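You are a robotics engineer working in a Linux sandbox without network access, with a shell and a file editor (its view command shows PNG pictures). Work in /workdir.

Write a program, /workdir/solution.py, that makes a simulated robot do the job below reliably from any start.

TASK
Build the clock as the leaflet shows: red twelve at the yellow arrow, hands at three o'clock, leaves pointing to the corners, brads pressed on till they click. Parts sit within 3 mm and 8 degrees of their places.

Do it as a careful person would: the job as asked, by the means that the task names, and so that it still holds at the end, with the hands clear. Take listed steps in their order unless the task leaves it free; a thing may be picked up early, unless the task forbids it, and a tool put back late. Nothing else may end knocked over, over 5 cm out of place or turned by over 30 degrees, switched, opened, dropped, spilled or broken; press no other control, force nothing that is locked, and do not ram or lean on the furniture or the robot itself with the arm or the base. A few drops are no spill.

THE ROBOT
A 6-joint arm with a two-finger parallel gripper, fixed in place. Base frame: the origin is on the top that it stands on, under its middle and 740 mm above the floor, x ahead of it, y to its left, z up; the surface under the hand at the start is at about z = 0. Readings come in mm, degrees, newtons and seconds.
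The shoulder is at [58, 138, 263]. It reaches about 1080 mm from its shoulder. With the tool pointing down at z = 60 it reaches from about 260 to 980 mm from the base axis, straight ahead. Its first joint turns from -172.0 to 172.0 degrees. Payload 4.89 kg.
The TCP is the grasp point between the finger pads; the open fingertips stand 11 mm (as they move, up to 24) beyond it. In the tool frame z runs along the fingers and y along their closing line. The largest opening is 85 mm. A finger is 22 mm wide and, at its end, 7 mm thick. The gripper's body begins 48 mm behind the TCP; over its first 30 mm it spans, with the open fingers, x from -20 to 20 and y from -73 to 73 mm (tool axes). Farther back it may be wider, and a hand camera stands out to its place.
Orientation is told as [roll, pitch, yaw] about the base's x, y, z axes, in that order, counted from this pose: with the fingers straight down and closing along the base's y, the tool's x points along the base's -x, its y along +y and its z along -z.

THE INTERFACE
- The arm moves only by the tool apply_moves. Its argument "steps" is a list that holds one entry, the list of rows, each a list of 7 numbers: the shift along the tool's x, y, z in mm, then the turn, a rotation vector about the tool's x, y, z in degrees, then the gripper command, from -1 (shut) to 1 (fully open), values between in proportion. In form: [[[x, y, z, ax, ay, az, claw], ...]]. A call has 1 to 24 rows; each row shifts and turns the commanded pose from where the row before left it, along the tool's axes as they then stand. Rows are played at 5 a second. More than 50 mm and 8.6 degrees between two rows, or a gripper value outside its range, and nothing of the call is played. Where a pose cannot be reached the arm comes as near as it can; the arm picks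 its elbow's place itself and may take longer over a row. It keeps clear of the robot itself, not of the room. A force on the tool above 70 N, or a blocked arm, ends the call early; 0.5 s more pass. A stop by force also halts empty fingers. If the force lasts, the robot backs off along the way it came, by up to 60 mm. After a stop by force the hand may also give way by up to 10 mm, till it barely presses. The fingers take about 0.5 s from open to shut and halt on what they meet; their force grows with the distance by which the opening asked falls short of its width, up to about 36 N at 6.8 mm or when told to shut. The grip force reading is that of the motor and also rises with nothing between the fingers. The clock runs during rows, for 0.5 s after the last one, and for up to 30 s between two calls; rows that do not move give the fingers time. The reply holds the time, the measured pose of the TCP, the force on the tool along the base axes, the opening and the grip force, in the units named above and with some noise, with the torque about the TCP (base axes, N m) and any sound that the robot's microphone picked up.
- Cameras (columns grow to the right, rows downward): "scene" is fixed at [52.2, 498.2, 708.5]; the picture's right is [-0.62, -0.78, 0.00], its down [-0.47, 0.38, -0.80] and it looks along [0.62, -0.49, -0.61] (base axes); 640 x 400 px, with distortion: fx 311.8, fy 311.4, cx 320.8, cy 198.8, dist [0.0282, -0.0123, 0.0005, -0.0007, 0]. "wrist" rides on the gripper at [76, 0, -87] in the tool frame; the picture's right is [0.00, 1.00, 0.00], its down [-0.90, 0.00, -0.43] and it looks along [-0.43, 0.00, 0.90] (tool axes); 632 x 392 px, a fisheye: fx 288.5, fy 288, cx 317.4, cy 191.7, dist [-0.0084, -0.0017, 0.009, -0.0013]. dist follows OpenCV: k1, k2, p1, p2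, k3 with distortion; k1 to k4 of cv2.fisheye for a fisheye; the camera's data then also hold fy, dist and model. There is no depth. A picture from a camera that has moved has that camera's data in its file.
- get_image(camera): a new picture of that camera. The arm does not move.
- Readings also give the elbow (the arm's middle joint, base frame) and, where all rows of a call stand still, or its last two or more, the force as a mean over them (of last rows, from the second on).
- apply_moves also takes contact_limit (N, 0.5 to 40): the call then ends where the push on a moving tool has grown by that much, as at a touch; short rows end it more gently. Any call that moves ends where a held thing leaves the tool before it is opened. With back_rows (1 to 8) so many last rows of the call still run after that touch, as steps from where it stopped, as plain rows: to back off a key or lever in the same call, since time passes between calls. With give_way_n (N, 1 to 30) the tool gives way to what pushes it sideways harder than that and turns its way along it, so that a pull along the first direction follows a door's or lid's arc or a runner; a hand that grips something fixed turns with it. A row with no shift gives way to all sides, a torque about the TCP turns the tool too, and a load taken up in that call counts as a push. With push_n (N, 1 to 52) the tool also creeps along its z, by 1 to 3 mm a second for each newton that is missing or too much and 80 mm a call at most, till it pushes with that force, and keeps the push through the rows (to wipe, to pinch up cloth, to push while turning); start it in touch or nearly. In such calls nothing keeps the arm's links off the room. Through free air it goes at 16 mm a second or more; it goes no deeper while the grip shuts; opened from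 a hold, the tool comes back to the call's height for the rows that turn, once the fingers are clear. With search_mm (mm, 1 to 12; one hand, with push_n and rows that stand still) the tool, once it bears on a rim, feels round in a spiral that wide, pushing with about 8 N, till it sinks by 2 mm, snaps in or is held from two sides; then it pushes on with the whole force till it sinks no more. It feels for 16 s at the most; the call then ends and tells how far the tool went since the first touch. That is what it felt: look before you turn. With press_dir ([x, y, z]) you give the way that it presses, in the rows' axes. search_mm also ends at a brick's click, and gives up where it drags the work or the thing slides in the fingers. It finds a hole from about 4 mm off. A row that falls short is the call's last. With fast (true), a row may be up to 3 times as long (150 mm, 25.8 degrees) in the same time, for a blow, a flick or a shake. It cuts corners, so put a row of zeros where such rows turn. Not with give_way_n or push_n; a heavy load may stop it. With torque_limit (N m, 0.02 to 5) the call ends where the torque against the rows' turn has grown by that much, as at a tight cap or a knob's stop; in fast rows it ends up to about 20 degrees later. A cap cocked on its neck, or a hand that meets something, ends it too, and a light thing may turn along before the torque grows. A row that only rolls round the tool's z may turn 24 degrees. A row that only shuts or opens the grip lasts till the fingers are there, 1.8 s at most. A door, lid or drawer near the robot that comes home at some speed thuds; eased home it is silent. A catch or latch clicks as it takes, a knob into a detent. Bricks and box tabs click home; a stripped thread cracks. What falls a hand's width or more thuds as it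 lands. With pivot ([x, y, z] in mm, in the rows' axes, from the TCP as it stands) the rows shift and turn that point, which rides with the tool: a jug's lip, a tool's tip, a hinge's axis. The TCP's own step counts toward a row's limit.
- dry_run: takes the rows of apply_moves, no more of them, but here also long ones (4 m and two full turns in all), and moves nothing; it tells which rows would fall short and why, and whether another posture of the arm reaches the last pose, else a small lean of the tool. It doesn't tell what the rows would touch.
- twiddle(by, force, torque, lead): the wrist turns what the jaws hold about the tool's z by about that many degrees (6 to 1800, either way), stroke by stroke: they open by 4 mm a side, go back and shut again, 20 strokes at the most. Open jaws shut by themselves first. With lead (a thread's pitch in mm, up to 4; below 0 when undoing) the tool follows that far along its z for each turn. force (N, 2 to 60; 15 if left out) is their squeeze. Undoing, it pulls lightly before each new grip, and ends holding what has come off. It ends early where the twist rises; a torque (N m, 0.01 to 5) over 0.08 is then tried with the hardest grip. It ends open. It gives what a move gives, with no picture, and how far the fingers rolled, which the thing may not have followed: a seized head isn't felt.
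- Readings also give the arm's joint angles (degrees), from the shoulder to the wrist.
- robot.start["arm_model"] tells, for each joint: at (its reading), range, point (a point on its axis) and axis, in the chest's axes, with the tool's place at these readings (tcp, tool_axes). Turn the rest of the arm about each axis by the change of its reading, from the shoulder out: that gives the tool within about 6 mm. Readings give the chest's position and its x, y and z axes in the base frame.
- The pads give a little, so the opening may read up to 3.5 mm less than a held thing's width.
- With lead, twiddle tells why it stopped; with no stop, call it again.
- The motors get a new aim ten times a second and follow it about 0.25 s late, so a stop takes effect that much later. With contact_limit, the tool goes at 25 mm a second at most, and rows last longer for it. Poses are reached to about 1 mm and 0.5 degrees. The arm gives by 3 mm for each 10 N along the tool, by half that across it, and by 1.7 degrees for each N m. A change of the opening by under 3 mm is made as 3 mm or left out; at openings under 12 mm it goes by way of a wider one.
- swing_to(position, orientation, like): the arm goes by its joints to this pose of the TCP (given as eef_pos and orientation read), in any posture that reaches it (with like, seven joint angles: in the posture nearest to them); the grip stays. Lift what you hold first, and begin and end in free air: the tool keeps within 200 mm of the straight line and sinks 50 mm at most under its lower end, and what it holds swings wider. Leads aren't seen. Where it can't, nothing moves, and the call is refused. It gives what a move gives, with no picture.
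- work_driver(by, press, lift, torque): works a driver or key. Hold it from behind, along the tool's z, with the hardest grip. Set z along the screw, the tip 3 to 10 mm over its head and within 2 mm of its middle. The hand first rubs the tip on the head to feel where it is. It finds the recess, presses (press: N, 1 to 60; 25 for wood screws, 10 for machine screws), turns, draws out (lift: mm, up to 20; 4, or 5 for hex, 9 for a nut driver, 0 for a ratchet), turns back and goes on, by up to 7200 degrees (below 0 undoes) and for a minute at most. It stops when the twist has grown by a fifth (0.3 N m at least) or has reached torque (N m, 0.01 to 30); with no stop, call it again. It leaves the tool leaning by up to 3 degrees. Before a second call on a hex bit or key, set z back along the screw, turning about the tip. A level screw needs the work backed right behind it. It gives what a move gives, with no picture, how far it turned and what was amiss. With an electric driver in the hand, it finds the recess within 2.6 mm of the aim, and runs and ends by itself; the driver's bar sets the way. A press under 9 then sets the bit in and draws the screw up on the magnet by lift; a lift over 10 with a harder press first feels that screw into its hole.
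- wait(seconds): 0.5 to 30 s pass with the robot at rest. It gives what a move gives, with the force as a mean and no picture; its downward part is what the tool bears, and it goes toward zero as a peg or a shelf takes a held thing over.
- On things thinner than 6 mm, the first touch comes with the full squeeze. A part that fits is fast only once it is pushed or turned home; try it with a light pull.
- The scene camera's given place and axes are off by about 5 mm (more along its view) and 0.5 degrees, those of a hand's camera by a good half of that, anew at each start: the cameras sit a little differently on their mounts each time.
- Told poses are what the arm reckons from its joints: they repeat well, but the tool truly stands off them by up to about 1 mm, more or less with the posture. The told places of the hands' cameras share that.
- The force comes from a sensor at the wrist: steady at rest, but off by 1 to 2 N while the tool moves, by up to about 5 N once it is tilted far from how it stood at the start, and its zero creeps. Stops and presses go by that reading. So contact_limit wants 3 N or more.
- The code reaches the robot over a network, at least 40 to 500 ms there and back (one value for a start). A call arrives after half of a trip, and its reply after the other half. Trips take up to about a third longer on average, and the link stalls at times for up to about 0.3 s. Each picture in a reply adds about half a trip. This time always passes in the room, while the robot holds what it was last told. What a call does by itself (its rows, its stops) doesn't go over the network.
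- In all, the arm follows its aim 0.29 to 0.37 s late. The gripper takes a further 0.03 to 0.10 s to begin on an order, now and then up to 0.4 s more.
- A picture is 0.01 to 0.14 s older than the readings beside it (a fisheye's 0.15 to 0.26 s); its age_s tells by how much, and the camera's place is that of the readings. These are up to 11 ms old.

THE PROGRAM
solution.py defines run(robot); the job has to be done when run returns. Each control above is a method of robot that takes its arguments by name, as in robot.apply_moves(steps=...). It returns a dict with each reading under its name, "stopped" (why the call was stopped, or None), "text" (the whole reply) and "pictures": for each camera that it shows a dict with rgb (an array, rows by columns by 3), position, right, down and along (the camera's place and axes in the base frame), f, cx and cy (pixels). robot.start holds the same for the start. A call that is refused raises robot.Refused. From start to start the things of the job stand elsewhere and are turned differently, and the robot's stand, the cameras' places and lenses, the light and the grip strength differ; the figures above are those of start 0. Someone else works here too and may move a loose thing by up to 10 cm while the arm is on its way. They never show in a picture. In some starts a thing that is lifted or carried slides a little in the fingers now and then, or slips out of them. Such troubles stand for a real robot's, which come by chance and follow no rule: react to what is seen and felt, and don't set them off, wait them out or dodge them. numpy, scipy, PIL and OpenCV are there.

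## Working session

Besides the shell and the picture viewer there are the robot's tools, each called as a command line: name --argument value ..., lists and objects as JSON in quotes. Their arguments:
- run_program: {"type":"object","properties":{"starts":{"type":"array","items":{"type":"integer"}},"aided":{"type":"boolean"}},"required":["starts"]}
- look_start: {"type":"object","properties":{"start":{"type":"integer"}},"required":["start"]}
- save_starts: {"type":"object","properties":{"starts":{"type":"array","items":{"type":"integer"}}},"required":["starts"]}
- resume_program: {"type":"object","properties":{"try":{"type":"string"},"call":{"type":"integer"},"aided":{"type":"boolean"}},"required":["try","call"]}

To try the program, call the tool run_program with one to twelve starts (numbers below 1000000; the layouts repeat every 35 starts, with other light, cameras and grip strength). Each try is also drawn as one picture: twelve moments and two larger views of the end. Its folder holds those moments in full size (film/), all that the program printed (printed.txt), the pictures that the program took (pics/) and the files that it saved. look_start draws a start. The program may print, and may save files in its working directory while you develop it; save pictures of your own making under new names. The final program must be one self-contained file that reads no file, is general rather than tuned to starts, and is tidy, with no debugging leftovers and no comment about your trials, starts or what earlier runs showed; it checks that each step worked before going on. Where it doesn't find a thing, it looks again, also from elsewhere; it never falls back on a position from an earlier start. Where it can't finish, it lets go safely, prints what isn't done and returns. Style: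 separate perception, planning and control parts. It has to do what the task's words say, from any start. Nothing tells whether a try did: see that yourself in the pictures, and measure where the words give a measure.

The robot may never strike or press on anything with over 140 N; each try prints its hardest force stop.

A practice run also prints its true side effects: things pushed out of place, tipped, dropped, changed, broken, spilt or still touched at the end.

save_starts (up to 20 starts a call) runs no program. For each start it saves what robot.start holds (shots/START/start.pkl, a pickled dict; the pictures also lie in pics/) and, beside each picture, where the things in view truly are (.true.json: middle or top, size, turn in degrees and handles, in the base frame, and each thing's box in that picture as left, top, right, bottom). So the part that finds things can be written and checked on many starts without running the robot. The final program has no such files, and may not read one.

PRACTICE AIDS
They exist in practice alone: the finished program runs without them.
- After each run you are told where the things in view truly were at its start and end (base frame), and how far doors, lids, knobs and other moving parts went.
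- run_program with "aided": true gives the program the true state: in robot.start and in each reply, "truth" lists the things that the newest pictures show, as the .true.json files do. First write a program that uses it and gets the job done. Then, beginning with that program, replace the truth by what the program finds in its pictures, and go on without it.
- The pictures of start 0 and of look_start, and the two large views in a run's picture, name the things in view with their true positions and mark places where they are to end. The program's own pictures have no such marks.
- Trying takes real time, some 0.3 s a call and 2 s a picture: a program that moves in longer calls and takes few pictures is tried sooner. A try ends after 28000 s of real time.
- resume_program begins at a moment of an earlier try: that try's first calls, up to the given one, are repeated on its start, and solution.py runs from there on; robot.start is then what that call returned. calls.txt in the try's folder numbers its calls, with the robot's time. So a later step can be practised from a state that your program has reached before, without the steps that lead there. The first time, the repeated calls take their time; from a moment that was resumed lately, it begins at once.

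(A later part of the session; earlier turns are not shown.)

```bash
cd /workdir && cat src/m_scout.py
```

```text
# ======================================================================================
# Looking about: taking the hand camera where the scene needs it.
# ======================================================================================

class Trouble(Exception):
    """A step has not worked."""


class Scout:
    """Moves the hand about and keeps the scene up to date."""

    # Spots on and round the mat that are looked at, in a first and in a second round.
    SURVEYS = ([(x, -100) for x in (300, 120, -120, -330)]
               + [(x, 40) for x in (-420, -270, -120, 120, 270, 420)]
               + [(x, 185) for x in (420, 290, 150, 0, -150, -290, -420)],
               [(x, -200) for x in (-480, -320, -160, 0, 160, 320, 480)]
               + [(x, -30) for x in (490, 350, 200, 0, -200, -350, -490)]
               + [(x, 120) for x in (-490, -350, -210, -70, 70, 210, 350, 490)]
               + [(x, 260) for x in (430, 280, -280, -430)])

    def __init__(self, arm, planner, scene):
        self.arm, self.planner, self.scene = arm, planner, scene
        self.upright = []    # the parts that the first survey has measured well enough
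        self.dubious = []    # what may be a part, should nothing better turn up

    def picture(self):
        return self.arm.picture(self.scene.camera)

    def way_to(self, goal, space, opening, gap=12, load=np.zeros((0, 3))):
        """A free way for the tool that the robot can follow, or None."""
        ways = self.planner.routes(self.arm.tool, goal, space, opening, gap, load)
        return first(filter(self.arm.can_follow, itertools.islice(ways, 12)))

    def travel(self, goal, space, *room):
        """Takes the tool to the goal; False if there is no way or it is cut short."""
        way = self.way_to(goal, space, self.arm.opening, *room)
        return way is not None and self.arm.move(way)

    def reaches(self, tool, space, opening):
        """Whether the robot itself finds a pose in reach; if not, the planner shuns it from now on."""
        if self.planner.is_barred(tool[None])[0]:
            return False
        way = self.way_to(shifted(tool, 30 * Z), space, opening, 5)
        if way is None or self.arm.can_follow([*way, tool]):
            return True
        note("barred", tool[:3, 3], angle(tool[:3, 2], -Z))
        self.planner.barred.append(tool)
        return False

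    def set_opening(self, opening, space):
        """Opens or shuts the empty jaws, first rising clear of what they would sweep over."""
        low, high = sorted([opening, self.arm.opening])
        if high - low > 2:
            swept = np.vstack([pad_points(low, (high - low) / 2), hand_points(high)])
            lack = 6 - space.clearance(self.arm.tool[None], swept, 3)[0]
            if 0 < lack < 100:
                self.arm.lift(lack + 1)
            self.arm.set_opening(opening)

    def look_at(self, target, reach, space, gap=14, wish=None, unlike=()):
        """A list with a picture of the target from about that far, or an empty one."""
        self.set_opening(WIDEST, space)
        places = self.planner.viewpoint(target, reach, space, self.arm.opening, gap, self.arm.tool,
                                        wish, unlike)
        for place in itertools.islice(places, 6):
            if self.travel(place, space, gap):
                return [self.picture()]
        return []

    def look_round(self, target, reach, gap=14):
        """Pictures of the target from two sides."""
        space = map_of(self.scene)
        views = self.look_at(target, reach, space, gap)
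        return views + self.look_at(target, reach, space, gap, None, [target - v.eye for v in views])

    def look_all_round(self, target, reach):
        """Pictures of the target from four sides."""
        space = map_of(self.scene)
        return [view for side in (X, Y, -X, -Y)
                for view in self.look_at(target, reach, space, wish=0.8 * side - Z)]

    def overview(self, swing=0):
        """Pictures of the whole table from high up."""
        self.arm.move([shifted(self.arm.tool, (335 - self.arm.tool[2, 3]) * Z)])
        base, space, views = self.planner.kinematics.points[0] * (1, 1, 0), map_of(self.scene), []
        for bearing in np.add((30, -10, -50), swing):
            if self.travel(tool_pose(base + turn(Z, bearing) @ X * 420 + 335 * Z, bearing), space):
                views.append(self.picture())
        return views

    def circle_plaque(self):
        """Close pictures of the plaque from all round."""
        space, middle, views = map_of(self.scene), self.scene.plaque[:3, 3], []
        for yaw, back, tilt in ((-120, 87, 0), (-90, 122, 25), (-40, 122, 0), (0, 122, 30),
                                (40, 87, 0), (90, 122, 25), (120, 87, 0)):
            yaw += heading(middle)
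            direction = turn(Z, yaw) @ turn(Y, -tilt) @ -Z
            if self.travel(tool_pose(middle - back * direction, yaw, direction), space, 25):
                views.append(self.picture())
        return views

    def find_workplace(self):
        """Finds the plaque and the mat, calibrates the camera on the plaque, and finds the parts."""
        scene = self.scene
        for swing in (0, 8, -12, 18):
            views = self.overview(swing)
            if scene.find_plaque(views) and (scene.mat is not None or scene.find_mat(views)):
                close = self.circle_plaque()
                if scene.calibrate(close):
                    break
            scene.plaque = None
        else:
            raise Trouble("the plaque on its mat could not be found and measured")
        views = self.survey(self.SURVEYS[0])
        scene.find_racks(views + close)
        self.gather(views)
        self.upright = [part for part in scene.parts if part.tilt < 0.1 and part.kind is not SPRIG]

    def survey(self, spots):
        space, mat = map_of(self.scene), self.scene.mat
        return [view for spot in spots for view in self.look_at(
            apply(mat, (*spot, 2)), 235, space, 30, -Z + 0.15 * mat[:3, 1])]

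    def gather(self, views):
        """Finds the missing parts in the pictures, and takes a closer look at doubtful ones."""
        scene = self.scene
        for part in scene.find_parts(scene.missing(), views):
            if part.kind in scene.missing() and best_apart([part], scene.parts + self.dubious):
                scene.parts.append(part)
                self.inspect(part)

    def inspect(self, part, reach=8):
        """Measures a part afresh from close by; if it isn't there, it is struck off the scene.

        At a new place it has to show clearly. Which way up a brad lies shows only from all sides."""
        look = self.look_all_round if part.kind is BRAD else self.look_round
        views = look(part.middle, 135 + part.kind.radius / 2)
        seen = self.scene.refit(part, views, reach)
        if seen is not None and seen.quality > LIKELY:
            if seen.quality > PROBABLE or (part.accepted and distance(part.pose, seen.pose) < 20):
                part.doubted &= distance(part.pose, seen.pose) < 4
                part.pose, part.quality, part.close_views = seen.pose, seen.quality, views
                return True
            self.dubious.append(seen)
        self.scene.parts.remove(part)
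        return False

    def review(self, part):
        """Finds a part again that may have rolled or been pushed a little way."""
        if not self.inspect(part, 18):
            self.search_near(part.middle)

    def find_plaque_again(self):
        for swing in (0, 15):
            if self.scene.find_plaque(self.overview(swing)):
                break

    def search_near(self, point):
        """Looks for missing parts round a point."""
        self.gather(self.look_round(np.array([*point[:2], MAT_TOP]), 230, 35))

    def look_into(self, seat):
        """Looks whether a missing part has dropped into its seat."""
        part = Part(seat.kind, self.scene.plaque @ seat.pose, 0)
        views = self.look_round(part.middle, 135 + part.kind.radius / 2)
        part = self.scene.on_seat(part, seat, views)
        if part.quality > SURE:
            part.close_views = views
            self.scene.parts.append(part)

    def searches(self, seat):
        """Looks for a missing part in one way after the other, and yields before and after each."""
        scene = self.scene
        yield
        yield self.gather(self.survey(self.SURVEYS[0]))
        yield self.look_into(seat)
        for side in (-70, 70):
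            yield self.search_near(apply(scene.plaque, side * X))
        yield self.gather(self.survey(self.SURVEYS[1]))
        for part in best_apart([part for part in self.dubious if part.kind is seat.kind], scene.parts):
            self.dubious.remove(part)
            part.accepted = True
            yield scene.parts.append(part)

    def find(self, seat):
        """A loose part for the seat, measured well enough to plan a grasp, or None.

        One that is in the seat's way comes first, and one that has given trouble last."""
        scene, place = self.scene, (self.scene.plaque @ seat.pose)[:3, 3]
        for _ in self.searches(seat):
            for _ in range(8):
                loose = [part for part in scene.parts if part.kind is seat.kind and part.seat is None]
                if not loose:
                    break
                part = min(loose, key=lambda part: (not part.covers(place, 20), part.troubles // 2,
                                                    -scene.floor_at(part.middle)[0], part.tilt))
                if part.close_views or part in self.upright or self.inspect(part):
                    part.accepted = True
                    return part
                self.search_near(part.middle)
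        return None
```

```bash
cd /workdir && cat src/i_grasps.py
```

```text
# ======================================================================================
# Planning: how to take a part so that it can be put where it belongs.
# ======================================================================================

def surface_points(triangles, spacing=1.5):
    count = int(np.linalg.norm(triangles - np.roll(triangles, 1, axis=1), axis=2).max() / spacing) + 2
    a, b = np.triu_indices(count + 1)
    shares = np.stack([a, b - a, count - b], axis=1) / count
    points = (shares @ triangles).reshape(-1, 3)
    return points[np.unique((points / spacing).round(), axis=0, return_index=True)[1]]


def stem_hidden(kind, tools):
    """For tool poses in a part's frame, whether the part hides its own stem from the camera."""
    triangles = kind.shape.triangles
    return kind.has_stem & hidden_behind(triangles[triangles[..., 2].min(axis=1) > -1], -8 * Z,
                                         placed_by(tools, CAMERA_PLACE[None])[:, 0])


def twelve_hidden(kind, tools):
    """For tool poses in a part's frame, whether it is the ring with its twelve far from the camera."""
    return (kind is RING) & (np.sum((TWELVE - tools[:, :3, 3]) * tools[:, :3, 0], axis=1) < 25)


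def bearing_cost(lines, across, depth, aside):
    """What it costs that pads which reach this deep cover only so much of the lines.

    They have to reach past a line, in the direction across it, or a round part is squeezed out."""
    cost, past = abs(aside) / 4 + 0.15 * max(0, 4 - depth), 2.6 * np.abs(across)
    for line in lines:
        length = 0.5 * len(line)
        covered = 0.5 * np.sum((line[:, 2] + past[2] < depth - 0.3)
                               & (np.abs(line[:, 0] - aside) + past[0] < 11))
        if covered < min(3.9, 0.6 * length) or depth > len(lines[0]) / 4 + 5:
            return np.inf
        cost += 0.5 * max(0, min(0.85 * length, 9) - covered)
    return cost


@functools.lru_cache(None)
def grasps_of(kind):
    """Every way to hold a part: tool poses in the part's frame, their widths and their costs."""
    surface = surface_points(kind.solid)
    poses, widths, costs = [], [], []
    for handle in kind.handles:
        centre, sides = pose(np.concatenate(handle.lines).mean(axis=0)), handle.sides
        tip = fingertip(handle.width * (0.75 if kind.is_soft else 1))
        for pitch, flip in itertools.product(np.arange(-180, 180, 6.0), (0, 180)[:1 + bool(handle.offset)]):
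            level = centre @ pose(rotation=turn(Y, pitch) @ turn(Z, flip) @ TOOL_DOWN)
            lines = [apply(invert(level), line) for line in handle.lines]
            tools = sides @ level @ pose((5 - tip) * Z)
            blind = 1.8 * (stem_hidden(kind, tools) | twelve_hidden(kind, tools))
            in_the_way = []
            for side in sides[:1] if kind.is_round else sides:
                points = apply(invert(side @ level), surface)
                out = np.abs(points[:, 1]) - handle.width / 2
                in_the_way.append(points[(out > (2 if kind.is_soft and handle.offset else 0.7)) & (out < 14)])
            for depth, aside in itertools.product(np.arange(-1.5, 12.1, 1.0), (0, -2, 2, -4, 4, -7.5, 7.5)):
                cost = handle.awkward + bearing_cost(lines, level[0, :3], depth, aside)
                if np.isfinite(cost):
                    free = np.resize([not np.any((np.abs(points[:, 0] - aside) < 11.8)
                                                 & (points[:, 2] < depth + 1.2))
                                      for points in in_the_way], len(sides))
                    poses.append(sides[free] @ level @ pose((aside, 0, depth - tip)))
                    widths += [handle.width] * free.sum()
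                    costs.append(cost + blind[free])
    return np.concatenate(poses).astype(np.float32), np.array(widths), np.concatenate(costs)


class Transfer:
    """A planned move of a part: the grasp in its frame, the jaws' width and the gap a side as they
    come, the part's pose at the goal, and how far above that the fingertips let it come."""

    def __init__(self, grasp, width, gap, goal, short):
        self.grasp, self.width, self.gap, self.goal, self.short = grasp, width, gap, goal, short


class Assembling:
    """The goal of putting a part into its seat, at best turned by askew from how it belongs, and
    at most by the swing from that."""

    def __init__(self, seat, plaque, swing=0, askew=0):
        self.placed, self.kind = plaque @ seat.pose, seat.kind
        self.most_short = seat.entry - min(0.4 * seat.entry, 7)
        turns = askew + 15 * np.arange(-(swing // 15), swing // 15 + 1)
        turns = np.arange(-165, 181, 15) if seat.any_turn else turns[np.abs(turns) <= FREE_SWING]
        self.turns = turns_about(self.placed[:3, 3], turns)
        self.costs = np.abs(turns - askew) / 30 * (not seat.any_turn)

    def aim(self, grasps):
        """For each grasp, the part's pose at the goal and what the tool's tilt there costs."""
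        goals = np.tile(self.placed, (len(grasps), 1, 1))
        if self.kind is BOBBIN:
            goals[grasps[:, 2, 2] > 0] = self.placed @ pose(2 * BOBBIN.middle, turn(X, 180))
        return goals, tilt_costs(goals @ grasps)

    def turn_costs(self, goals):
        return self.costs


class Turning(Assembling):
    """The goal of turning a part round in its seat, held at the seat's axis."""

    def aim(self, grasps):
        goals, costs = super().aim(grasps)
        off_axis = np.abs(np.sum(grasps[:, :3, 1] * grasps[:, :3, 3], axis=1))
        return goals, np.where(off_axis < 1, costs, np.inf)


class Resting:
    """The goal of setting a part down on a free spot, as nearly upright as it can lie.

    sides are the level directions from which a leaning hand can take it up again: those with the
    camera on top, and those with the camera below."""

    PITCHES = np.arange(-72, 73, 6.0)

    def __init__(self, kind, spot, sides, most_short):
        self.kind, self.spot, self.sides, self.most_short = kind, spot, sides, most_short
        self.turns = turns_about(spot, range(0, 360, 15))

    def aim(self, grasps):
        rotations = np.array([turn(Y, pitch) @ TOOL_DOWN for pitch in self.PITCHES])[:, None]
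        rotations = rotations @ grasps[:, :3, :3].transpose(0, 2, 1)
        costs = np.array([self.pitch_costs(pitch, ups, grasps)
                          for pitch, ups in zip(self.PITCHES, rotations[..., 2, :])])
        goals = np.tile(np.eye(4), (len(grasps), 1, 1))
        goals[:, :3, :3] = rotations[costs.argmin(axis=0), np.arange(len(grasps))]
        goals[:, :3, 3] = self.spot - goals[:, :3, :3] @ self.kind.middle
        goals[:, 2, 3] = self.spot[2] - np.min(goals[:, 2, :3] @ self.kind.corners.T, axis=1)
        return goals, costs.min(axis=0)

    def pitch_costs(self, pitch, ups, grasps):
        """What it costs to let go with the tool so pitched, when ups point upward in the part's frame.

        A part that stands on its edge or tip has to lean well over, or it falls back. The tool can
        lean furthest where it holds the part high up."""
        kind = self.kind
        tilts = angle(np.abs(ups) if kind is BOBBIN else ups, Z)
        heights = np.sum(ups * grasps[:, :3, 3], axis=1) - np.min(ups @ kind.corners.T, axis=1)
        amiss = np.minimum(np.abs(tilts - kind.lying_tilt), 98) / 4.5
        on_its_tip = np.maximum(0, -ups[:, 1]) * (not kind.is_round)
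        on_edge = (heights - 20 * np.cos(np.radians(pitch)) > 15) & (not kind.has_stem)
        falls_back = np.clip(tilts - np.where(on_edge, 78, 98), 0, 12)
        costs = (pitch / 40) ** 2 + amiss + falls_back + 8 * on_its_tip * kind.is_soft
        return np.where(abs(pitch) < np.maximum(61, 55 + heights / 2), costs, np.inf)

    def turn_costs(self, goals):
        """What it costs that a part turns the end by which it has to be taken to a closed side:
        its top if it lies on its side, and the hub of a clock hand that lies upside down."""
        axes = (self.turns @ goals[:, None])[..., :3, :3]
        overturned = (axes[..., 2:, 2] < -0.8) & (self.kind in CLOCK_HANDS)
        ends = np.array([axes[..., 2], -axes[..., 1] * overturned]) * (1, 1, 0)
        return sum(4 * (np.max(unit(end) @ sides.T, axis=-1, initial=0) < 0.98)
                   * (np.linalg.norm(end, axis=-1) > 0.5) for end, sides in zip(ends, self.sides))


def tilt_costs(tools):
    tilts, rolls = angle(tools[:, :3, 2], -Z), np.abs(90 - angle(tools[:, :3, 1], Z))
    return np.where((tilts < 64) & (rolls < 30), (tilts / 32) ** 2 + (rolls / 12) ** 2, np.inf)


class GraspPlanner:
    """Searches the grasps of a part for the best one that works at both ends of its move."""

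    APPROACH = 32.0
    RELEASE_GAP = 3.5
    SHOVE = 36.0
    # How the fingers may lean in a shove, along its way and across it, and how far aside they go.
    LEANS = ((0, 0, 0), (0.4, 0, 0), (0, 0.4, 0), (0, -0.4, 0), (-0.4, 0, 0), (0, 0.4, -5),
             (0, -0.4, 5), (-0.7, 0, 0), (-0.6, 0.6, 0), (-0.6, -0.6, 0), (0, 1, 0), (0, -1, 0),
             (-1, 0, 0), (-0.7, 1.1, 0), (-0.7, -1.1, 0), (0, 1.6, 0), (0, -1.6, 0), (-0.6, 1.7, 0),
             (-0.6, -1.7, 0))
    # Gap a side, room round and room under the fingertips, and the cost of making do with that.
    ROOMS = ((5.5, 3, 1.8, 0), (5.5, 2, 0.9, 0.5), (4, 1, 0.9, 1.3), (2.5, 1, 0.4, 2.5))

    def __init__(self, planner):
        self.planner = planner

    def workable(self, tools, space, opening):
        """Which poses the arm can come to along the fingers, and leave straight upward."""
        good = np.ones(len(tools), bool)
        for back, up in ((0, 0), (self.APPROACH, 0), (0, 30)):
            if good.any():
                there = tools[good] @ pose(-back * Z)
                there[:, 2, 3] += up
                good[good] = self.planner.arm_clear(there, space, opening)
        return good

    def rate_takes(self, tools, width, space):
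        """The gap with which the fingertips fit round a part in each pose, and its cost."""
        gaps, costs = np.zeros(len(tools)), np.full(len(tools), np.inf)
        todo = np.flatnonzero(space.clearance(tools, pad_points(width, 2.5)[::7], 0) > 0)
        for gap, margin, above, cost in self.ROOMS:
            fits = space.clearance(tools[todo], pad_points(width, gap), margin) > above
            gaps[todo[fits]], costs[todo[fits]] = gap, cost
            todo = todo[~fits]
        return gaps, costs

    def shortfalls(self, tools, width, space):
        """How far above each pose the tool has to stay for its fingertips to open freely."""
        points = pad_points(width, self.RELEASE_GAP)
        tips = points[points[:, 2] > points[:, 2].max() - 8]
        return np.maximum(0, 0.8 - space.clearance(tools, tips, 2))

    def transfers(self, part, goal, space):
        """Yields the transfers that work, about the best first, shunning grasps like failed ones."""
        grasps, widths, costs = grasps_of(part.kind)
        costs = costs + tilt_costs(part.pose @ grasps)
        for tool in part.failed:
            costs = costs + 3 * (np.einsum("nij,ij->n", (part.pose @ grasps)[:, :3, :3], tool[:3, :3]) > 2.8)
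        index = np.flatnonzero(np.isfinite(costs))
        goals, goal_costs = goal.aim(grasps[index])
        keep = np.isfinite(goal_costs)
        index, goals, costs = index[keep], goals[keep], (costs[index] + goal_costs)[keep]
        grasps, widths, gaps = grasps[index].astype(float), widths[index], np.zeros(len(index))
        for width in set(widths):
            gaps[widths == width], extra = self.rate_takes(part.pose @ grasps[widths == width],
                                                           width, space)
            costs[widths == width] += extra
        order = np.argsort(costs)[:np.isfinite(costs).sum()]
        for chunk in batches(order, 400):
            takes = part.pose @ grasps[chunk]
            shorts, totals = self.rate_leaves(goal, goals[chunk], grasps[chunk], widths[chunk], space)
            totals += (costs[chunk] + self.twist_costs(takes))[:, None]
            ranked = np.argsort(totals.min(axis=1))[:np.isfinite(totals.min(axis=1)).sum()]
            for batch in batches(ranked, 60):
                opening = np.max((widths + 2 * gaps)[chunk[batch]], initial=0)
                for k in batch[self.workable(takes[batch], space, opening)]:
                    n = chunk[k]
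                    yield from self.best_leave(goal.turns @ goals[n], grasps[n], widths[n], gaps[n],
                                               shorts[k], totals[k], space)

    def deliveries(self, grasp, width, goal, space):
        """Yields the transfer, if there is one, that brings a part in the jaws to the goal."""
        goals = goal.aim(grasp[None])[0]
        shorts, costs = self.rate_leaves(goal, goals, grasp[None], np.array([width]), space)
        yield from self.best_leave(goal.turns @ goals[0], grasp, width, 0, shorts[0], costs[0], space)

    def rate_leaves(self, goal, goals, grasps, widths, space):
        """For each grasp and each turn of the goal, the shortfall there and the cost."""
        leaves = goal.turns @ (goals @ grasps)[:, None]
        shorts = np.zeros(leaves.shape[:2])
        for width in set(widths):
            shorts[widths == width] = self.shortfalls(leaves[widths == width].reshape(-1, 4, 4), width,
                                                      space).reshape(-1, leaves.shape[1])
        costs = self.twist_costs(leaves) + goal.turn_costs(goals) + 0.25 * shorts
        return shorts, np.where(shorts < goal.most_short, costs, np.inf)

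    def best_leave(self, goals, grasp, width, gap, shorts, costs, space):
        """A list with the transfer to the cheapest of these goals that works, or an empty one."""
        options = np.argsort(costs)[:np.isfinite(costs).sum()]
        tools = goals[options] @ grasp
        tools[:, 2, 3] += shorts[options]
        return [Transfer(grasp, width, gap, goals[k], shorts[k])
                for k in options[self.workable(tools, space, width + 2 * self.RELEASE_GAP)][:1]]

    def twist_costs(self, tools):
        """The cost of turning the last joint from the middle of its range, steep near its ends."""
        twists = np.abs(self.planner.kinematics.twists(tools))
        return (twists / 200) ** 2 + np.maximum(0, twists - 148) / 4

    def spot_costs(self, spots, part, space):
        """How cramped and how unhandy for the arm these spots on the mat's level are for a part."""
        room = sum(0.5 * (space.at(spots, round(part.kind.radius) + extra) < spots[:, 2] + 1)
                   for extra in range(6, 70, 12))
        reach = np.linalg.norm((spots - self.planner.kinematics.points[0])[:, :2], axis=1)
        return ((reach - 540) / 190) ** 2 - room, room > 0

    def open_sides(self, spot, space):
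        """Yields the level directions from which a leaning hand comes at a spot with room to spare,
        with its camera on top and with its camera below."""
        sides = spins(range(0, 360, 15))[:, :3, 0]
        for back, lean, flip in ((30, 1, 0), (20, 0.7, 180)):
            tools = np.array([tool_pose(spot + back * way, heading(way) + flip, -way)
                              for way in Z + lean * sides])
            good = self.workable(tools, space, 55) & (self.twist_costs(tools) < 1)
            yield sides[good & np.roll(good, 1) & np.roll(good, -1)]

    def resting_places(self, part, mat, space, most_short=7):
        """Yields a few goals on other free spots of the mat: roomy, handy for the arm, and near."""
        grid = np.array(list(itertools.product(range(-400, 401, 16), range(-150, 151, 15), [0])))
        spots = apply(mat, grid[(np.abs(grid[:, :2]) + part.kind.radius + 10 < MAT_HALF).all(axis=1)])
        costs, free = self.spot_costs(spots, part, space)
        away = np.linalg.norm(spots - part.middle, axis=1)
        costs = np.where(free, costs + away / 300 + (away < 50), np.inf)
        for _ in range(3):
            spot = spots[costs.argmin()]
            if np.isfinite(costs.min()):
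                yield Resting(part.kind, spot, list(self.open_sides(spot, space)), most_short)
            costs[np.linalg.norm(spots - spot, axis=1) < 70] = np.inf

    def pressings(self, point, yaw, space):
        """Tool poses with the shut fingertips on a point: the upright ones first, then leaning ones."""
        outward = unit((point - self.planner.kinematics.points[0]) * (1, 1, 0))
        tools = np.array([tool_pose(point, yaw + swing, -Z - lean * outward)
                          for lean in (0, 0.1, 0.2, 0.3, -0.15, -0.3, 0.4)
                          for swing in (0, 45, -45, 90, -90)]) @ pose(-fingertip(0) * Z)
        return tools[self.workable(tools, space, 0)]

    def topplings(self, part, scene):
        """Yields the tool's first and last pose for tipping a clock hand from its side onto its foot."""
        if part.kind in CLOCK_HANDS and 60 < part.tilt < 120:
            space, way = map_of(scene, part), -unit(part.pose[:3, 2] * (1, 1, 0))
            tip = part.middle - 16 * way + (fingertip(0) + 3.5) * Z
            for side in (90, -90):
                start = tool_pose(tip, heading(way) + side)
                path = np.array([start, shifted(start, 17 * way + 2 * Z)])
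                if (self.workable(path, space, 0) & (space.clearance(path, pad_points(0), 2) > 1)).all():
                    yield path[0], path[-1]

    def shoves(self, part, scene):
        """Yields the tool's first and last pose for pushing a part aside with the shut fingertips:
        toward open room, and away from what is tall."""
        nooks, without = NookMap(scene), NookMap(scene, part)
        corners = apply(part.pose, part.kind.corners)
        foot = np.array([*part.middle[:2], corners[:, 2].min()])
        moves = self.SHOVE * spins(range(0, 360, 15))[:, :3, 0]
        costs = self.spot_costs(foot + moves + MAT_TOP * Z, part, without.whole)[0]
        for margin in (12, 30, 50):
            costs += np.mean(without.whole.at(corners + moves[:, None], margin) > 60, axis=1)
        core = corners - 2.5 * unit((corners - foot) * (1, 1, 0))    # it may scrape along a wall
        for move in moves[np.argsort(costs)]:
            swept = core + np.linspace(0.2, 1, 9)[:, None, None] * move
            if (without.at(swept) < np.maximum(core[:, 2], foot[2] + 3) + 2).all():
                rear = foot + np.min((corners - foot) @ unit(move)) * unit(move)
                strokes = self.strokes(rear, unit(move), max(7, np.ptp(corners[:, 2]) - 12), nooks, without)
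                yield from itertools.islice(strokes, 1)

    def strokes(self, rear, way, highest, nooks, without):
        """Yields first and last poses for pushing at the rear of a part, at most that high up."""
        aside = np.cross(Z, way)
        for ahead, across, shift in self.LEANS:
            tips = np.array([[tool_pose(rear + along * way + shift * aside, heading(way) + side,
                                        ahead * way + across * aside - Z) for along in (-back, self.SHOVE)]
                             for side in (90, -90, 0, 180) for back in (11, 18, 26)])
            ends = tips @ pose(-fingertip(0) * Z)
            paths = np.linspace(ends[:, 0], ends[:, 1], 12, axis=1)
            room = without.clearance(paths.reshape(-1, 4, 4), pad_points(0), 2).reshape(len(ends), -1)
            lacks = 1.5 - np.minimum(room.min(axis=1), nooks.clearance(ends[:, 0], pad_points(0), 2))
            ends[..., 2, 3] += lacks[:, None]
            for start, end in ends[lacks < highest]:
                tools = np.array([T @ pose(-k * self.APPROACH * Z) for k in (0, 1, 2) for T in (start, end)])
                if (self.planner.arm_clear(tools[:4], without, 0).all()
                        and self.workable(tools[4:], without.whole, 0).all()):
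                    yield start, end
```

```bash
cd /workdir && cat src/e_scene.py
```

```text
SURE, PROBABLE, LIKELY, FAINT = 0.85, 0.74, 0.6, 0.3    # the quality of a fit


class Part:
    """A part that has been found; seat is the place on the plaque that it has taken, if any."""

    def __init__(self, kind, placed, quality):
        self.kind, self.pose, self.quality, self.seat = kind, placed, quality, None
        self.close_views, self.failed, self.troubles, self.moves = [], [], 0, 0
        self.doubted = self.accepted = False

    @property
    def middle(self):
        return apply(self.pose, self.kind.middle)

    @property
    def tilt(self):
        return angle(self.pose[:3, 2], Z)

    @property
    def solid(self):
        return apply(self.pose, self.kind.solid)

    def covers(self, point, margin):
        """Whether the part's outline from above, widened by the margin, holds the point."""
        outline = cv2.convexHull(apply(self.pose, self.kind.corners)[:, :2].astype(np.float32))
        inside = cv2.pointPolygonTest(outline, tuple(map(float, point[:2])), True)
        return inside > -margin and (self.kind is not RING or inside < 18.5 + margin)


class Scene:
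    """Where everything stands, as far as the pictures have shown."""

    BORDER = np.array([125, 125])

    def __init__(self):
        self.camera = Camera()
        self.plaque = self.mat = self.leaflet = None
        self.racks, self.parts = [], []

    def furniture(self):
        """Triangles of all that is neither a part nor flat."""
        pieces = [stand_triangles()]
        if self.plaque is not None:
            pieces += [apply(self.plaque, piece) for piece in PLAQUE_SOLID]
        if self.leaflet is not None:
            pieces.append(apply(self.leaflet, LEAFLET.triangles))
        pieces += [apply(T, rack_solid(half)) for T, half in zip(self.racks, RACK_HALVES)]
        return np.concatenate(pieces)

    def screens(self, point, but=None, within=75):
        """Triangles of what may hide things near the point."""
        return [self.furniture()] + [
            part.solid for part in self.parts if part is not but
            and np.linalg.norm(part.middle - point) < within + part.kind.radius]

    def floor_at(self, points):
        """The height of the table, mat, rack, plaque or dial under each point."""
        points = np.atleast_2d(points)
        floor = np.zeros(len(points))
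        for T, half in [(self.mat, MAT_HALF), *zip(self.racks, RACK_HALVES), (self.plaque, PLAQUE_HALF)]:
            floor[(np.abs(apply(invert(T), points)[:, :2]) < half).all(axis=1)] = T[2, 3]
        dial = RING.radius if any(part.seat is SEATS[0] for part in self.parts) else BOSS_RADIUS
        return floor + DIAL_HEIGHT * (np.linalg.norm(points[:, :2] - self.plaque[:2, 3], axis=1) < dial)

    def floors_round(self, point, reach):
        floors = self.floor_at(point + box_points((-reach, -reach, 0), (reach, reach, 0), reach / 3))
        return floors.min(), floors.max()

    def heap_round(self, point, reach, but=None):
        """The height of the highest part within reach of the point, on which another may lie."""
        return max((part.solid[..., 2].max() for part in self.parts
                    if part is not but and part.covers(point, reach)), default=0)

    def on_workplace(self, points):
        return (np.abs(apply(invert(self.mat), points)[:, :2]) < MAT_HALF + self.BORDER).all(axis=1)

    def in_leaflet(self, point):
        """Whether the point lies in or just behind the leaflet's sheet, where no part can be."""
        across, up, ahead = apply(invert(self.leaflet), point - 6 * Z) @ turn(X, 90 - LEAFLET_LEAN)
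        return abs(across) < LEAFLET_HALF[0] - 5 and up > -5 and -14 < ahead < 2

    def missing(self):
        """How many parts of each kind are still to be found."""
        counts = {kind: sum(seat.kind is kind for seat in SEATS)
                  - sum(part.kind is kind for part in self.parts) for kind in KINDS}
        return {kind: count for kind, count in counts.items() if count > 0}

    def move_plaque(self, placed):
        for part in self.parts:
            if part.seat is not None:
                part.pose = placed @ invert(self.plaque) @ part.pose
        self.plaque = placed

    # ---- the workplace ---------------------------------------------------------------

    def find_plaque(self, views):
        """Looks for the plaque all over the table."""
        known = self.plaque is not None
        plan = Plan((450, 0), 600, 2.5, self.plaque[2, 3] if known else MAT_TOP + PLAQUE_THICKNESS)
        guesses = plan.best_places(plan.mosaic(views, [], 1.5), PLAQUE, range(0, 360, 4), 4)
        fits = [settle(PLAQUE, views, guess @ pose(rotation=turn(Z, half_turn)),
                       [9, 9, 0 if known else 5, 0, 0, 3], (8, 5, 3, 2))
                for guess in guesses for half_turn in (0, 180)]
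        fits = [(T, score) for T, score in fits if score > 0.35 and arrow_shows(views, T)]
        if fits:
            self.move_plaque(max(fits, key=lambda fit: fit[1])[0])
        return bool(fits)

    def find_mat(self, views):
        """Takes the mat's colour from round the plaque, then finds the mat and the leaflet."""
        margin = box_points((-170, -130, -PLAQUE_THICKNESS), (170, 130, -PLAQUE_THICKNESS), 8)
        margin = apply(self.plaque, margin[(np.abs(margin[:, :2]) > (150, 115)).any(axis=1)])
        chroma = np.concatenate([sampled(view.layer("chroma"), view.project(margin)[None])[0][
            view.shows(margin), :2] for view in views])
        crowd = (np.linalg.norm(chroma[:, None] - chroma[::4], axis=2) < 0.03).sum(axis=0)
        near = np.linalg.norm(chroma - chroma[::4][crowd.argmax()], axis=1) < 0.04
        self.camera.mat_chroma = np.median(chroma[near], axis=0)
        plan = Plan(self.plaque[:2, 3], 620, 4, MAT_TOP)
        guess = plan.best_places(plan.mosaic(views, ["mat"], 1.5), MAT, range(0, 180, 2), 1)[0]
        if guess[:3, 1] @ guess[:3, 3] < 0:
            guess = guess @ pose(rotation=turn(Z, 180))
        mat, score = settle(MAT, views, guess, [9, 9, 0, 0, 0, 3], (10, 6, 4, 2), ["mat"],
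                            [self.furniture()])
        fits = [settle(LEAFLET, views, mat @ pose((x, MAT_HALF[1] + 10, -MAT_TOP)),
                       [15, 15, 0, 0, 0, 2], (15, 10, 6, 3), ["white"], [self.furniture()])
                for x in range(-200, 201, 40)]
        leaflet, leaflet_score = max(fits, key=lambda fit: fit[1])
        if min(score, leaflet_score) > 0.2:
            self.mat, self.leaflet = mat, leaflet
        return self.mat is not None

    def calibrate(self, views):
        """Fits the plaque's pose and the camera's seat on the hand together; False if the pictures
        don't all agree with that."""
        def place(values, view):
            return invert(view.told @ nudged(np.eye(4), values[6:])) @ nudged(self.plaque, values)

        values, _ = align(PLAQUE, views, place, [8, 8, 8, 0.05, 0.05, 2, 4, 4, 4, 0.5, 0.5, 0.5],
                          (7, 5, 4, 2.5, 1.5, 1, 0.5, 0.3, 0.3))
        self.camera.seat, self.plaque = nudged(np.eye(4), values[6:]), nudged(self.plaque, values)
        scores = [settle(PLAQUE, [view], self.plaque, [0.1, 0.1, 0, 0, 0, 0], [0.3])[1] for view in views]
        agreed = len(views) > 3 and min(scores) > 0.35
        if not agreed:
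            self.camera.seat = np.eye(4)
        return agreed

    def find_racks(self, views):
        """Refines the mat and the leaflet in closer pictures, and finds the racks on the mat."""
        self.racks, screens = [], [self.furniture()]
        self.mat = settle(MAT, views, self.mat, [9, 9, 0, 0, 0, 1], (6, 4, 2, 1, 0.5), ["mat"],
                          screens)[0]
        self.leaflet = settle(LEAFLET, views, self.leaflet, [8, 8, 0, 0, 0, 1], (6, 4, 2, 1),
                              ["white"], [stand_triangles()])[0]
        plan = Plan(self.mat[:2, 3], 460, 2, MAT_TOP + RACK_HEIGHT)
        fields = plan.mosaic(views, ["wood"], 1.5) * np.float32((0.3, 0.3, 1, 1))
        taken = [(self.plaque, PLAQUE_HALF)]
        fields *= (np.abs(apply(invert(self.mat), plan.points)[..., :2]) < MAT_HALF).all(axis=2)[..., None]
        for shape, half in zip(RACKS, RACK_HALVES):
            for T, size in taken:
                fields[(np.abs(apply(invert(T), plan.points)[..., :2]) < np.add(size, 10)).all(axis=2)] = 0
            guess = plan.best_places(fields, shape, range(0, 180, 3), 1)[0]
            self.racks.append(settle(shape, views, guess, [9, 9, 0, 0, 0, 3], (4, 2, 1, 0.5),
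                                     ["wood"], screens)[0])
            taken.append((self.racks[-1], half))

    # ---- the parts -------------------------------------------------------------------

    def hints(self, kinds, views):
        """For each kind, places where the pictures suggest such a part, the most striking first."""
        found, templates, furniture = {kind: [] for kind in kinds}, {}, self.furniture()
        colours = sorted({kind.colours[0] for kind in kinds})
        for view in views:
            reach = min(view.eye[2] - 14, 300)
            plan = Plan(view.eye + reach * view.pose[:3, :3] @ unit((0, -0.25, 1)), reach, 1.25, 14)
            fields = plan.fields(view, colours, 1.3)
            for kind in kinds:
                if kind not in templates:
                    templates[kind] = hint_template(plan, kind)
                own = 2 + 2 * colours.index(kind.colours[0])
                scores, points = plan.peaks(
                    plan.match(fields[..., [0, 1, own, own + 1]], templates[kind]), 10, 0.04)
                if len(points):
                    points = self.landing(view.eye, points)
                    good = (self.on_workplace(points) & (angle(points - view.eye, -Z) < 50)
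                            & ~hidden_behind(furniture, view.eye, points + 3 * Z))
                    if not kind.has_stem:
                        scores = np.where(points[:, 2] > MAT_TOP + 12, 0.5, 1) * scores
                    found[kind] += zip(scores[good], points[good])
        places = {kind: [] for kind in kinds}
        for kind in kinds:
            for _, point in sorted(found[kind], key=lambda peak: -peak[0]):
                if all(np.linalg.norm(point - other) > 12 for other in places[kind]):
                    places[kind].append(point)
        return places

    def landing(self, eye, points):
        """Where the lines of sight through the points first come a part's height above a floor."""
        result = points.copy()
        for floor in (0, MAT_TOP, MAT_TOP + RACK_HEIGHT, *np.add(self.plaque[2, 3], (0, DIAL_HEIGHT))):
            there = eye + (points - eye) * ((floor + 9 - eye[2]) / (points[:, 2:] - eye[2]))
            landed = self.floor_at(there) > floor - 1
            result[landed] = there[landed]
        return result

    def fit(self, kind, views, centre, reach, known=None):
        """The part that best explains the pictures within reach of the centre, or None.

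        known is the part that is being looked at anew, from close by."""
        screens, all_round = self.screens(centre, known), kind is BRAD and known is not None
        views = [view for view in views if view.shows(centre)[0]
                 and not hidden_behind(screens[0], view.eye, centre[None] + 4 * Z)[0]]
        if not views:
            return None
        views = sorted(views, key=lambda view: np.linalg.norm(view.eye - centre))[:3 + all_round]
        low, high = self.floors_round(centre, kind.radius + reach / 2)
        floors = (min(low, high - STEM) if high > MAT_TOP + 1 and kind.has_stem else low,
                  max(high, self.heap_round(centre, kind.radius / 2, known)))
        rotations = all_rotations(kind)
        tilts = angle(rotations[:, :, 2], Z)
        groups = [(rotations[tilts < 1], 2), (rotations[tilts > 179], 1), (rotations, 4)]
        if all_round:
            groups.append((spins(range(0, 360, 10))[:, :3, :3] @ turn(Y, 88), 6))
        guesses = [guess for group, count in groups for guess in search(
            BRAD_BY_COLOUR if all_round else kind, views, centre, reach, group, floors, count)]
        if all_round:
            guesses = [max((brad_near(views, guess, screens) for guess in guesses),
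                           key=lambda brad: brad.quality).pose]
        parts = [self.judge(kind, views, guess, screens) for guess in guesses]
        return max((part for part in parts if not self.in_leaflet(part.middle)),
                   key=lambda part: part.quality, default=None)

    def refit(self, part, views, reach):
        """A known part as the pictures show it now, or None; if in doubt, it is sought more widely."""
        kind, others = part.kind, [other for other in self.parts if other is not part]
        fits = [self.fit(kind, views, part.middle, reach, part)]
        if fits[0] is None or fits[0].quality < SURE:
            near = [hint for hint in self.hints([kind], views)[kind]
                    if np.linalg.norm(hint - part.middle) < 80 and not claimed(hint, kind, others)]
            fits += [self.fit(kind, views, hint, 11, part) for hint in near[:4]]
        return first(best_apart(filter(None, fits), others))

    def judge(self, kind, views, guess, screens):
        """The part near the guess: level if that fits as well, and rated by pictures and footing."""
        if kind is BRAD and angle(guess[:3, 2], Z) > 45:
            return brad_near(views, guess, screens)
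        placed, score = refine(kind, views, guess, [3, 3, 3, 12, 12, 12], 2.5, screens)
        middle, up = apply(placed, kind.middle), -Z if kind.is_round and guess[2, 2] < 0 else Z
        if angle(placed[:3, 2], up) < 14 or angle(guess[:3, 2], up) < 1:
            level = pose(middle, turn_onto(placed[:3, 2], up) @ placed[:3, :3]) @ pose(-kind.middle)
            level, level_score = refine(kind, views, level, [2, 2, 2, 0, 0, 0 if kind.is_round else 8],
                                        1.6, screens)
            low, high = self.floors_round(middle, 0.7 * kind.radius)
            if level_score > score * (0.8 if low == high or kind.has_stem else 0.96):
                placed, score = level, level_score + 0.06
        doubt = self.doubt(kind, views, placed, np.concatenate(screens))
        # Wood on the wooden table shows by its edges alone.
        colour = 2.5 * score - 1.2 if kind is BOBBIN else overlap(kind, views, placed)
        placed, marked = ring_as_printed(views, placed) if kind is RING else (placed, True)
        return Part(kind, placed, min(score + colour - doubt, np.inf if marked else LIKELY - 0.1))

    def doubt(self, kind, views, placed, solids):
        """What speaks against a fit: that it hovers, that it lies in the floor or in a solid, or that
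        a clock hand is no darker than a shadow."""
        gap, corners = self.gap_under(kind, placed), apply(placed, kind.corners)
        rests = gap > 0 and (lie_under(solids, corners - 3 * Z) & ~lie_under(solids, corners + 3 * Z)).any()
        doubt = np.clip(0.03 * (abs(gap) - 3), 0, 0.25) * (not rests)
        if kind in CLOCK_HANDS:
            doubt += np.clip(0.5 * paleness(kind, views, placed), 0, 0.25)
        return doubt

    def gap_under(self, kind, placed):
        """How far a part in this pose hovers above the floor; a stem may stand in a hole."""
        corners = apply(placed, kind.corners)
        floors = self.floor_at(corners)
        in_hole = (kind.corners[:, 2] < -1) & (floors > MAT_TOP + 1)
        return np.min((corners[:, 2] - floors)[~in_hole])

    def measure(self, part, view):
        """Refines a loose part's pose from a close picture; False if it doesn't lie as was thought."""
        screens, kind = self.screens(part.middle, part), part.kind
        seen = self.judge(kind, [view], part.pose, screens)
        if seen.quality > LIKELY and part.close_views:
            seen = self.judge(kind, part.close_views + [view], part.pose, screens)
        note("measure", seen.quality, seen.middle - part.middle, misturn(kind, seen.pose, part.pose))
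        if seen.quality < LIKELY or np.linalg.norm(turn_between(seen.pose, part.pose)) > 6:
            return False
        if seen.tilt < 0.1:
            gap = self.gap_under(kind, part.pose)
            guess = pose(part.pose[:3, 3] - gap * Z * (abs(gap) < 2), seen.pose[:3, :3])
            seen.pose = refine(kind, [view], guess, [2, 2, 0, 0, 0, 0 if kind.is_round else 6],
                               2.5, screens)[0]
        else:
            gap, sight = self.gap_under(kind, seen.pose), seen.middle - view.eye
            way = sight / sight[2] if angle(sight, -Z) < 55 else Z
            note("gap", gap)
            seen.pose = shifted(seen.pose, -gap * (0 < gap < 3) * way)
        part.pose = seen.pose
        return True

    def in_hand(self, kind, view, grasp, width, wary):
        """The grasp as the picture shows it, or None if the part is not where the jaws took it.

        A sprig rolls and narrows in the jaws, any part may have slid down in them, and a stem
        that shows is found by its own outline."""
        tool, taken = view.tool, view.tool @ invert(grasp)
        frame = pose(apply(tool, (fingertip(width) - 5) * Z), turn(Z, heading(tool[:3, 1]) - 90))
        aside, spin = 1 if kind.is_soft else 0.1, 0 if kind.is_round else 6
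        ahead, up = (1, 0) if angle(frame[:3, 3] - view.eye, -Z) < 60 else (0, 1.5)

        def squash(placed):
            extent = min(width, np.ptp(apply(placed, kind.shape.vertices) @ tool[:3, 1]))
            narrowed = min(1, view.opening / extent) if kind.is_soft else 1
            return tool @ np.diag([1, narrowed, 1, 1]) @ invert(tool)

        def best(guesses, freedom):
            return max((refine(kind, [view], guess, freedom, 1.6, (), frame, squash(guess))
                        for guess in guesses), key=lambda fit: fit[1])

        rolls = turns_about(3.5 * Y, np.sign(grasp[0, 1] * grasp[1, 1]) * np.arange(0, 28, 9))
        rolls = rolls if kind.is_soft else spins([0] if kind.is_round else range(-15, 16, 5))
        placed, score = best(taken @ rolls,
                             [ahead * (0.2 if kind in CLOCK_HANDS else 1), aside, up, 0, 0, spin])
        turned = pose(taken[:3, 3], placed[:3, :3])
        slid, slid_score = best([shifted(turned, -drop * Z) for drop in (0, 3, 6)],
                                [0.3 * ahead, aside, 2, 0, 4, spin])
        note("in hand", score, slid_score, (placed - taken)[:3, 3] @ frame[:3, :3], turn_between(taken, placed)[2], (slid - taken)[:3, 3] @ frame[:3, :3], turn_between(taken, slid) @ (frame[:3, :3].T @ taken[:3, :3]).T)
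        if slid_score > (1.15 if wary else 1.5) * score + 0.02:
            placed, score = slid, slid_score
        if kind.has_stem and not stem_hidden(kind, grasp[None])[0]:
            end, drawn = apply(placed, -STEM * Z), squash(placed)
            seen, match = stem_end(view, drawn @ placed)
            ray = apply(np.linalg.inv(drawn), seen) - view.eye
            weighted = ray * (1, 1, 8 if ahead else 1)
            seen = view.eye + ray * (weighted @ (end - view.eye)) / (weighted @ ray)
            note("stem", match, (seen - end) @ frame[:3, :3])
            placed = shifted(placed, (seen - end) * (match > 0.88))
        if kind is RING:
            placed = turned_to_twelve([view], placed)[0]
        return invert(placed) @ tool if score > 0.15 else None

    def on_seat(self, part, seat, views):
        """The part as it sits on the axis of a seat, at whatever height and however turned."""
        kind, home = part.kind, self.plaque @ seat.pose
        screens = self.screens(home[:3, 3], part)

        def fitted(rotation):
            guesses = [pose(home[:3, 3] + height * Z, rotation)
                       for height in np.arange(0, seat.entry + 3, 3)]
            fits = [refine(kind, views, guess, [0.4, 0.4, 2, 0, 0, 0 if kind.is_round else 8], 1.6,
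                           screens, pose(guess[:3, 3])) for guess in guesses]
            return [Part(kind, placed, score + overlap(kind, views, placed)) for placed, score in fits]

        fits = fitted(turn_onto(part.pose[:3, 2], Z) @ part.pose[:3, :3])
        if not kind.is_round and len(views) > 1 and max(fit.quality for fit in fits) < SURE:
            foot = home[2, 3] + kind.corners[:, 2].min()
            for guess in search(kind, views, home[:3, 3], 10, spins(range(0, 360, 6))[:, :3, :3],
                                (foot, foot), 2):
                fits += fitted(guess[:3, :3])
        seen = max(fits, key=lambda fit: fit.quality)
        if kind is RING:
            placed, score = refine(kind, views, seen.pose, [2, 2, 2, 3, 3, 0], 4, screens)
            seen = Part(kind, turned_to_twelve(views, placed)[0], score + overlap(kind, views, placed))
        note("on seat", seen.quality, (seen.pose - home)[:3, 3], turn_between(home, seen.pose))
        return seen

    def is_home(self, part, seat):
        """Whether the part is all the way down in the seat, however it is turned there."""
        off = (part.pose - self.plaque @ seat.pose)[:3, 3]
        if part.kind is BOBBIN and part.tilt > 90:
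            off += 2 * apply(pose(rotation=part.pose[:3, :3]), BOBBIN.middle)
        tilt = min(part.tilt, 180 - part.tilt) if part.kind is BOBBIN else part.tilt
        aside, above = (3.6, 1.6) if part.kind is RING else (2.2, 2.4)
        return np.linalg.norm(off[:2]) < aside and -4.5 < off[2] < above and tilt < 4

    def askew(self, part, seat):
        """By how much a part in a seat is turned from the way that it has to point."""
        return 0.0 if seat.any_turn else turn_between(self.plaque @ seat.pose, part.pose)[2]

    def sits(self, part, seat):
        return self.is_home(part, seat) and abs(self.askew(part, seat)) < 6.5

    def follow_plaque(self, views, screens=()):
        """Brings the plaque's pose up to date; False if it isn't about where it was.

        A jump has to fit clearly better than a small shift; a faint shift is taken over in part."""
        screens = [*screens, *(part.solid for part in self.parts if part.seat is not None)]
        shift = settle(PLAQUE, views, self.plaque, [1, 1, 0, 0, 0, 0.5], (1, 0.5, 0.3), (), screens)
        jump = settle(PLAQUE, views, self.plaque, [3, 3, 0, 0, 0, 1], (4, 2.5, 1.5, 1, 0.5, 0.3),
                      (), screens)
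        jumped = jump[1] > max(shift[1] + 0.06, 0.35)
        placed, score = jump if jumped else shift
        note("plaque", score, (placed - self.plaque)[:3, 3], "JUMP" * bool(jumped))
        if score > 0.25:
            trust = 1 if jumped else np.clip((score - 0.35) / 0.3, 0.2, 1)
            self.move_plaque(blend(self.plaque, placed, trust))
        return score > 0.25

    def find_parts(self, wanted, views):
        """Adds at most so many parts of each kind to the known ones; gives the doubtful fits."""
        doubtful = []
        for kind, hints in self.hints(list(wanted), views).items():
            fits, tries = [], wanted[kind] + (16 if kind in (BOBBIN, BRAD) or len(wanted) < 4 else 5)
            for hint in hints:
                sure = best_apart([fit for fit in fits if fit.quality > SURE], self.parts)
                if not tries or len(sure) >= wanted[kind]:
                    break
                if not claimed(hint, kind, self.parts + sure):
                    tries -= 1
                    fits += filter(None, [self.fit(kind, views, hint, 11)])
            fits = best_apart(fits, self.parts)
            self.parts += [fit for fit in fits[:wanted[kind]] if fit.quality > SURE]
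            doubtful += [fit for fit in fits[:wanted[kind] + 2] if FAINT < fit.quality <= SURE]
        return sorted(doubtful, key=lambda fit: -fit.quality)


def claimed(point, kind, parts):
    """Whether a part of this kind can't have its middle at the point, for one of the parts is there.

    It can lie across a seated part of another look, though."""
    return any(part.covers(point, 1) and point[2] - part.middle[2] < (8 if part.seat is SEATS[0] else 14)
               and (part.seat is None or part.kind.looks_like(kind)
                    or np.linalg.norm((point - part.middle)[:2]) < 10) for part in parts)


def best_apart(fits, known):
    """The fits, best first, without those that lie in a better one or in a known part."""
    chosen = []
    for fit in sorted(fits, key=lambda fit: -fit.quality):
        if not claimed(fit.middle, fit.kind, known + chosen):
            chosen.append(fit)
    return chosen


def lie_under(triangles, points):
    return hidden_behind(triangles, points.mean(axis=0) + 500 * Z, points)


def paleness(hand, views, placed):
    """By how much a clock hand in this pose would be lighter than black, where it shows darkest."""
    spine = apply(placed, np.linspace(hand.middle, (0, 0.7 * hand.radius, 1.4), 12))
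    return 1.5 + min(np.percentile(sampled(view.layer("chroma"), view.project(spine)[None])[..., 2], 35)
                     for view in views)


def hint_template(plan, kind):
    """A part from above, turned every way; only parts of dull colours are sought by their edges."""
    shape = kind.shape if kind.spot is None else Shape([rod(kind.spot, 0, 1)])
    template = plan.template(shape, range(0, 360, 10), kind.middle * (kind.spot is None))
    template[..., :2] *= 1.0 if kind in (BOBBIN, BRAD) else 0.15
    return template


def arrow_shows(views, plaque):
    """Whether there is something yellow where the plaque in this pose has its arrow."""
    arrow = apply(plaque, [ARROW])
    return any(sampled(view.layer("chroma"), view.project(arrow)[None])[0, 0, 1] > 0.5
               for view in views if view.shows(arrow)[0])


def brad_near(views, guess, screens):
    """The brad near the guess, rated alike whichever way up it lies."""
    placed, score = refine(BRAD_BY_EDGES, views, guess, [2, 2, 1, 5, 5, 12], 2.5, screens)
    return Part(BRAD, placed, 2 * score + overlap(BRAD_BY_COLOUR, views, placed))


def dial_band(views, ring):
    """For each view, the chroma at every degree of the ring's face, and which degrees show."""
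    around = spins(range(360))[:, :3, 0]
    band = apply(ring, np.arange(46, 60, 0.5)[:, None, None] * around + 8 * Z)
    for view in views:
        pixels = view.project(band)
        shown = sampled(view.layer("open"), pixels).min(axis=0) > 0.9
        if shown.any() and angle(ring[:3, 2], view.eye - ring[:3, 3]) < 80:
            yield sampled(view.layer("chroma"), pixels), shown


def turned_to_twelve(views, ring):
    """The ring's pose with its y toward the red twelve if that shows, and whether it does."""
    redness, looks = np.zeros(360), np.full(360, 1e-3)
    for chroma, shown in dial_band(views, ring):
        red = chroma[..., 0].mean(axis=0)
        redness += shown * (red - np.median(red[shown]))
        looks += shown
    redness = ndimage.gaussian_filter1d(redness / looks, 4, mode="wrap")
    twelve = redness.argmax()
    if redness[twelve] < 0.1 or np.take(looks, range(twelve - 10, twelve + 11), mode="wrap").min() < 1:
        return ring, False
    return ring @ pose(rotation=turn(Z, twelve - 90)), True


def face_is_blank(views, ring):
    """Whether most of the ring's face shows, and no numerals on it."""
    for chroma, shown in dial_band(views, ring):
        light = chroma[8:-8, :, 2].mean(axis=0)
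        print_depth = ndimage.grey_closing(light, 15, mode="wrap") - light
        if shown.mean() > 0.6 and print_depth[shown].mean() < 0.025:
            return True
    return False


def ring_as_printed(views, ring):
    """The ring's pose as the print on its face tells it, and whether it does."""
    over = pose(2 * RING.middle, turn(X, 180))
    for placed in (ring, ring @ over):
        turned, marked = turned_to_twelve(views, placed)
        if marked or face_is_blank(views, placed):
            return (turned if marked else placed @ over), True
    return ring, False
```

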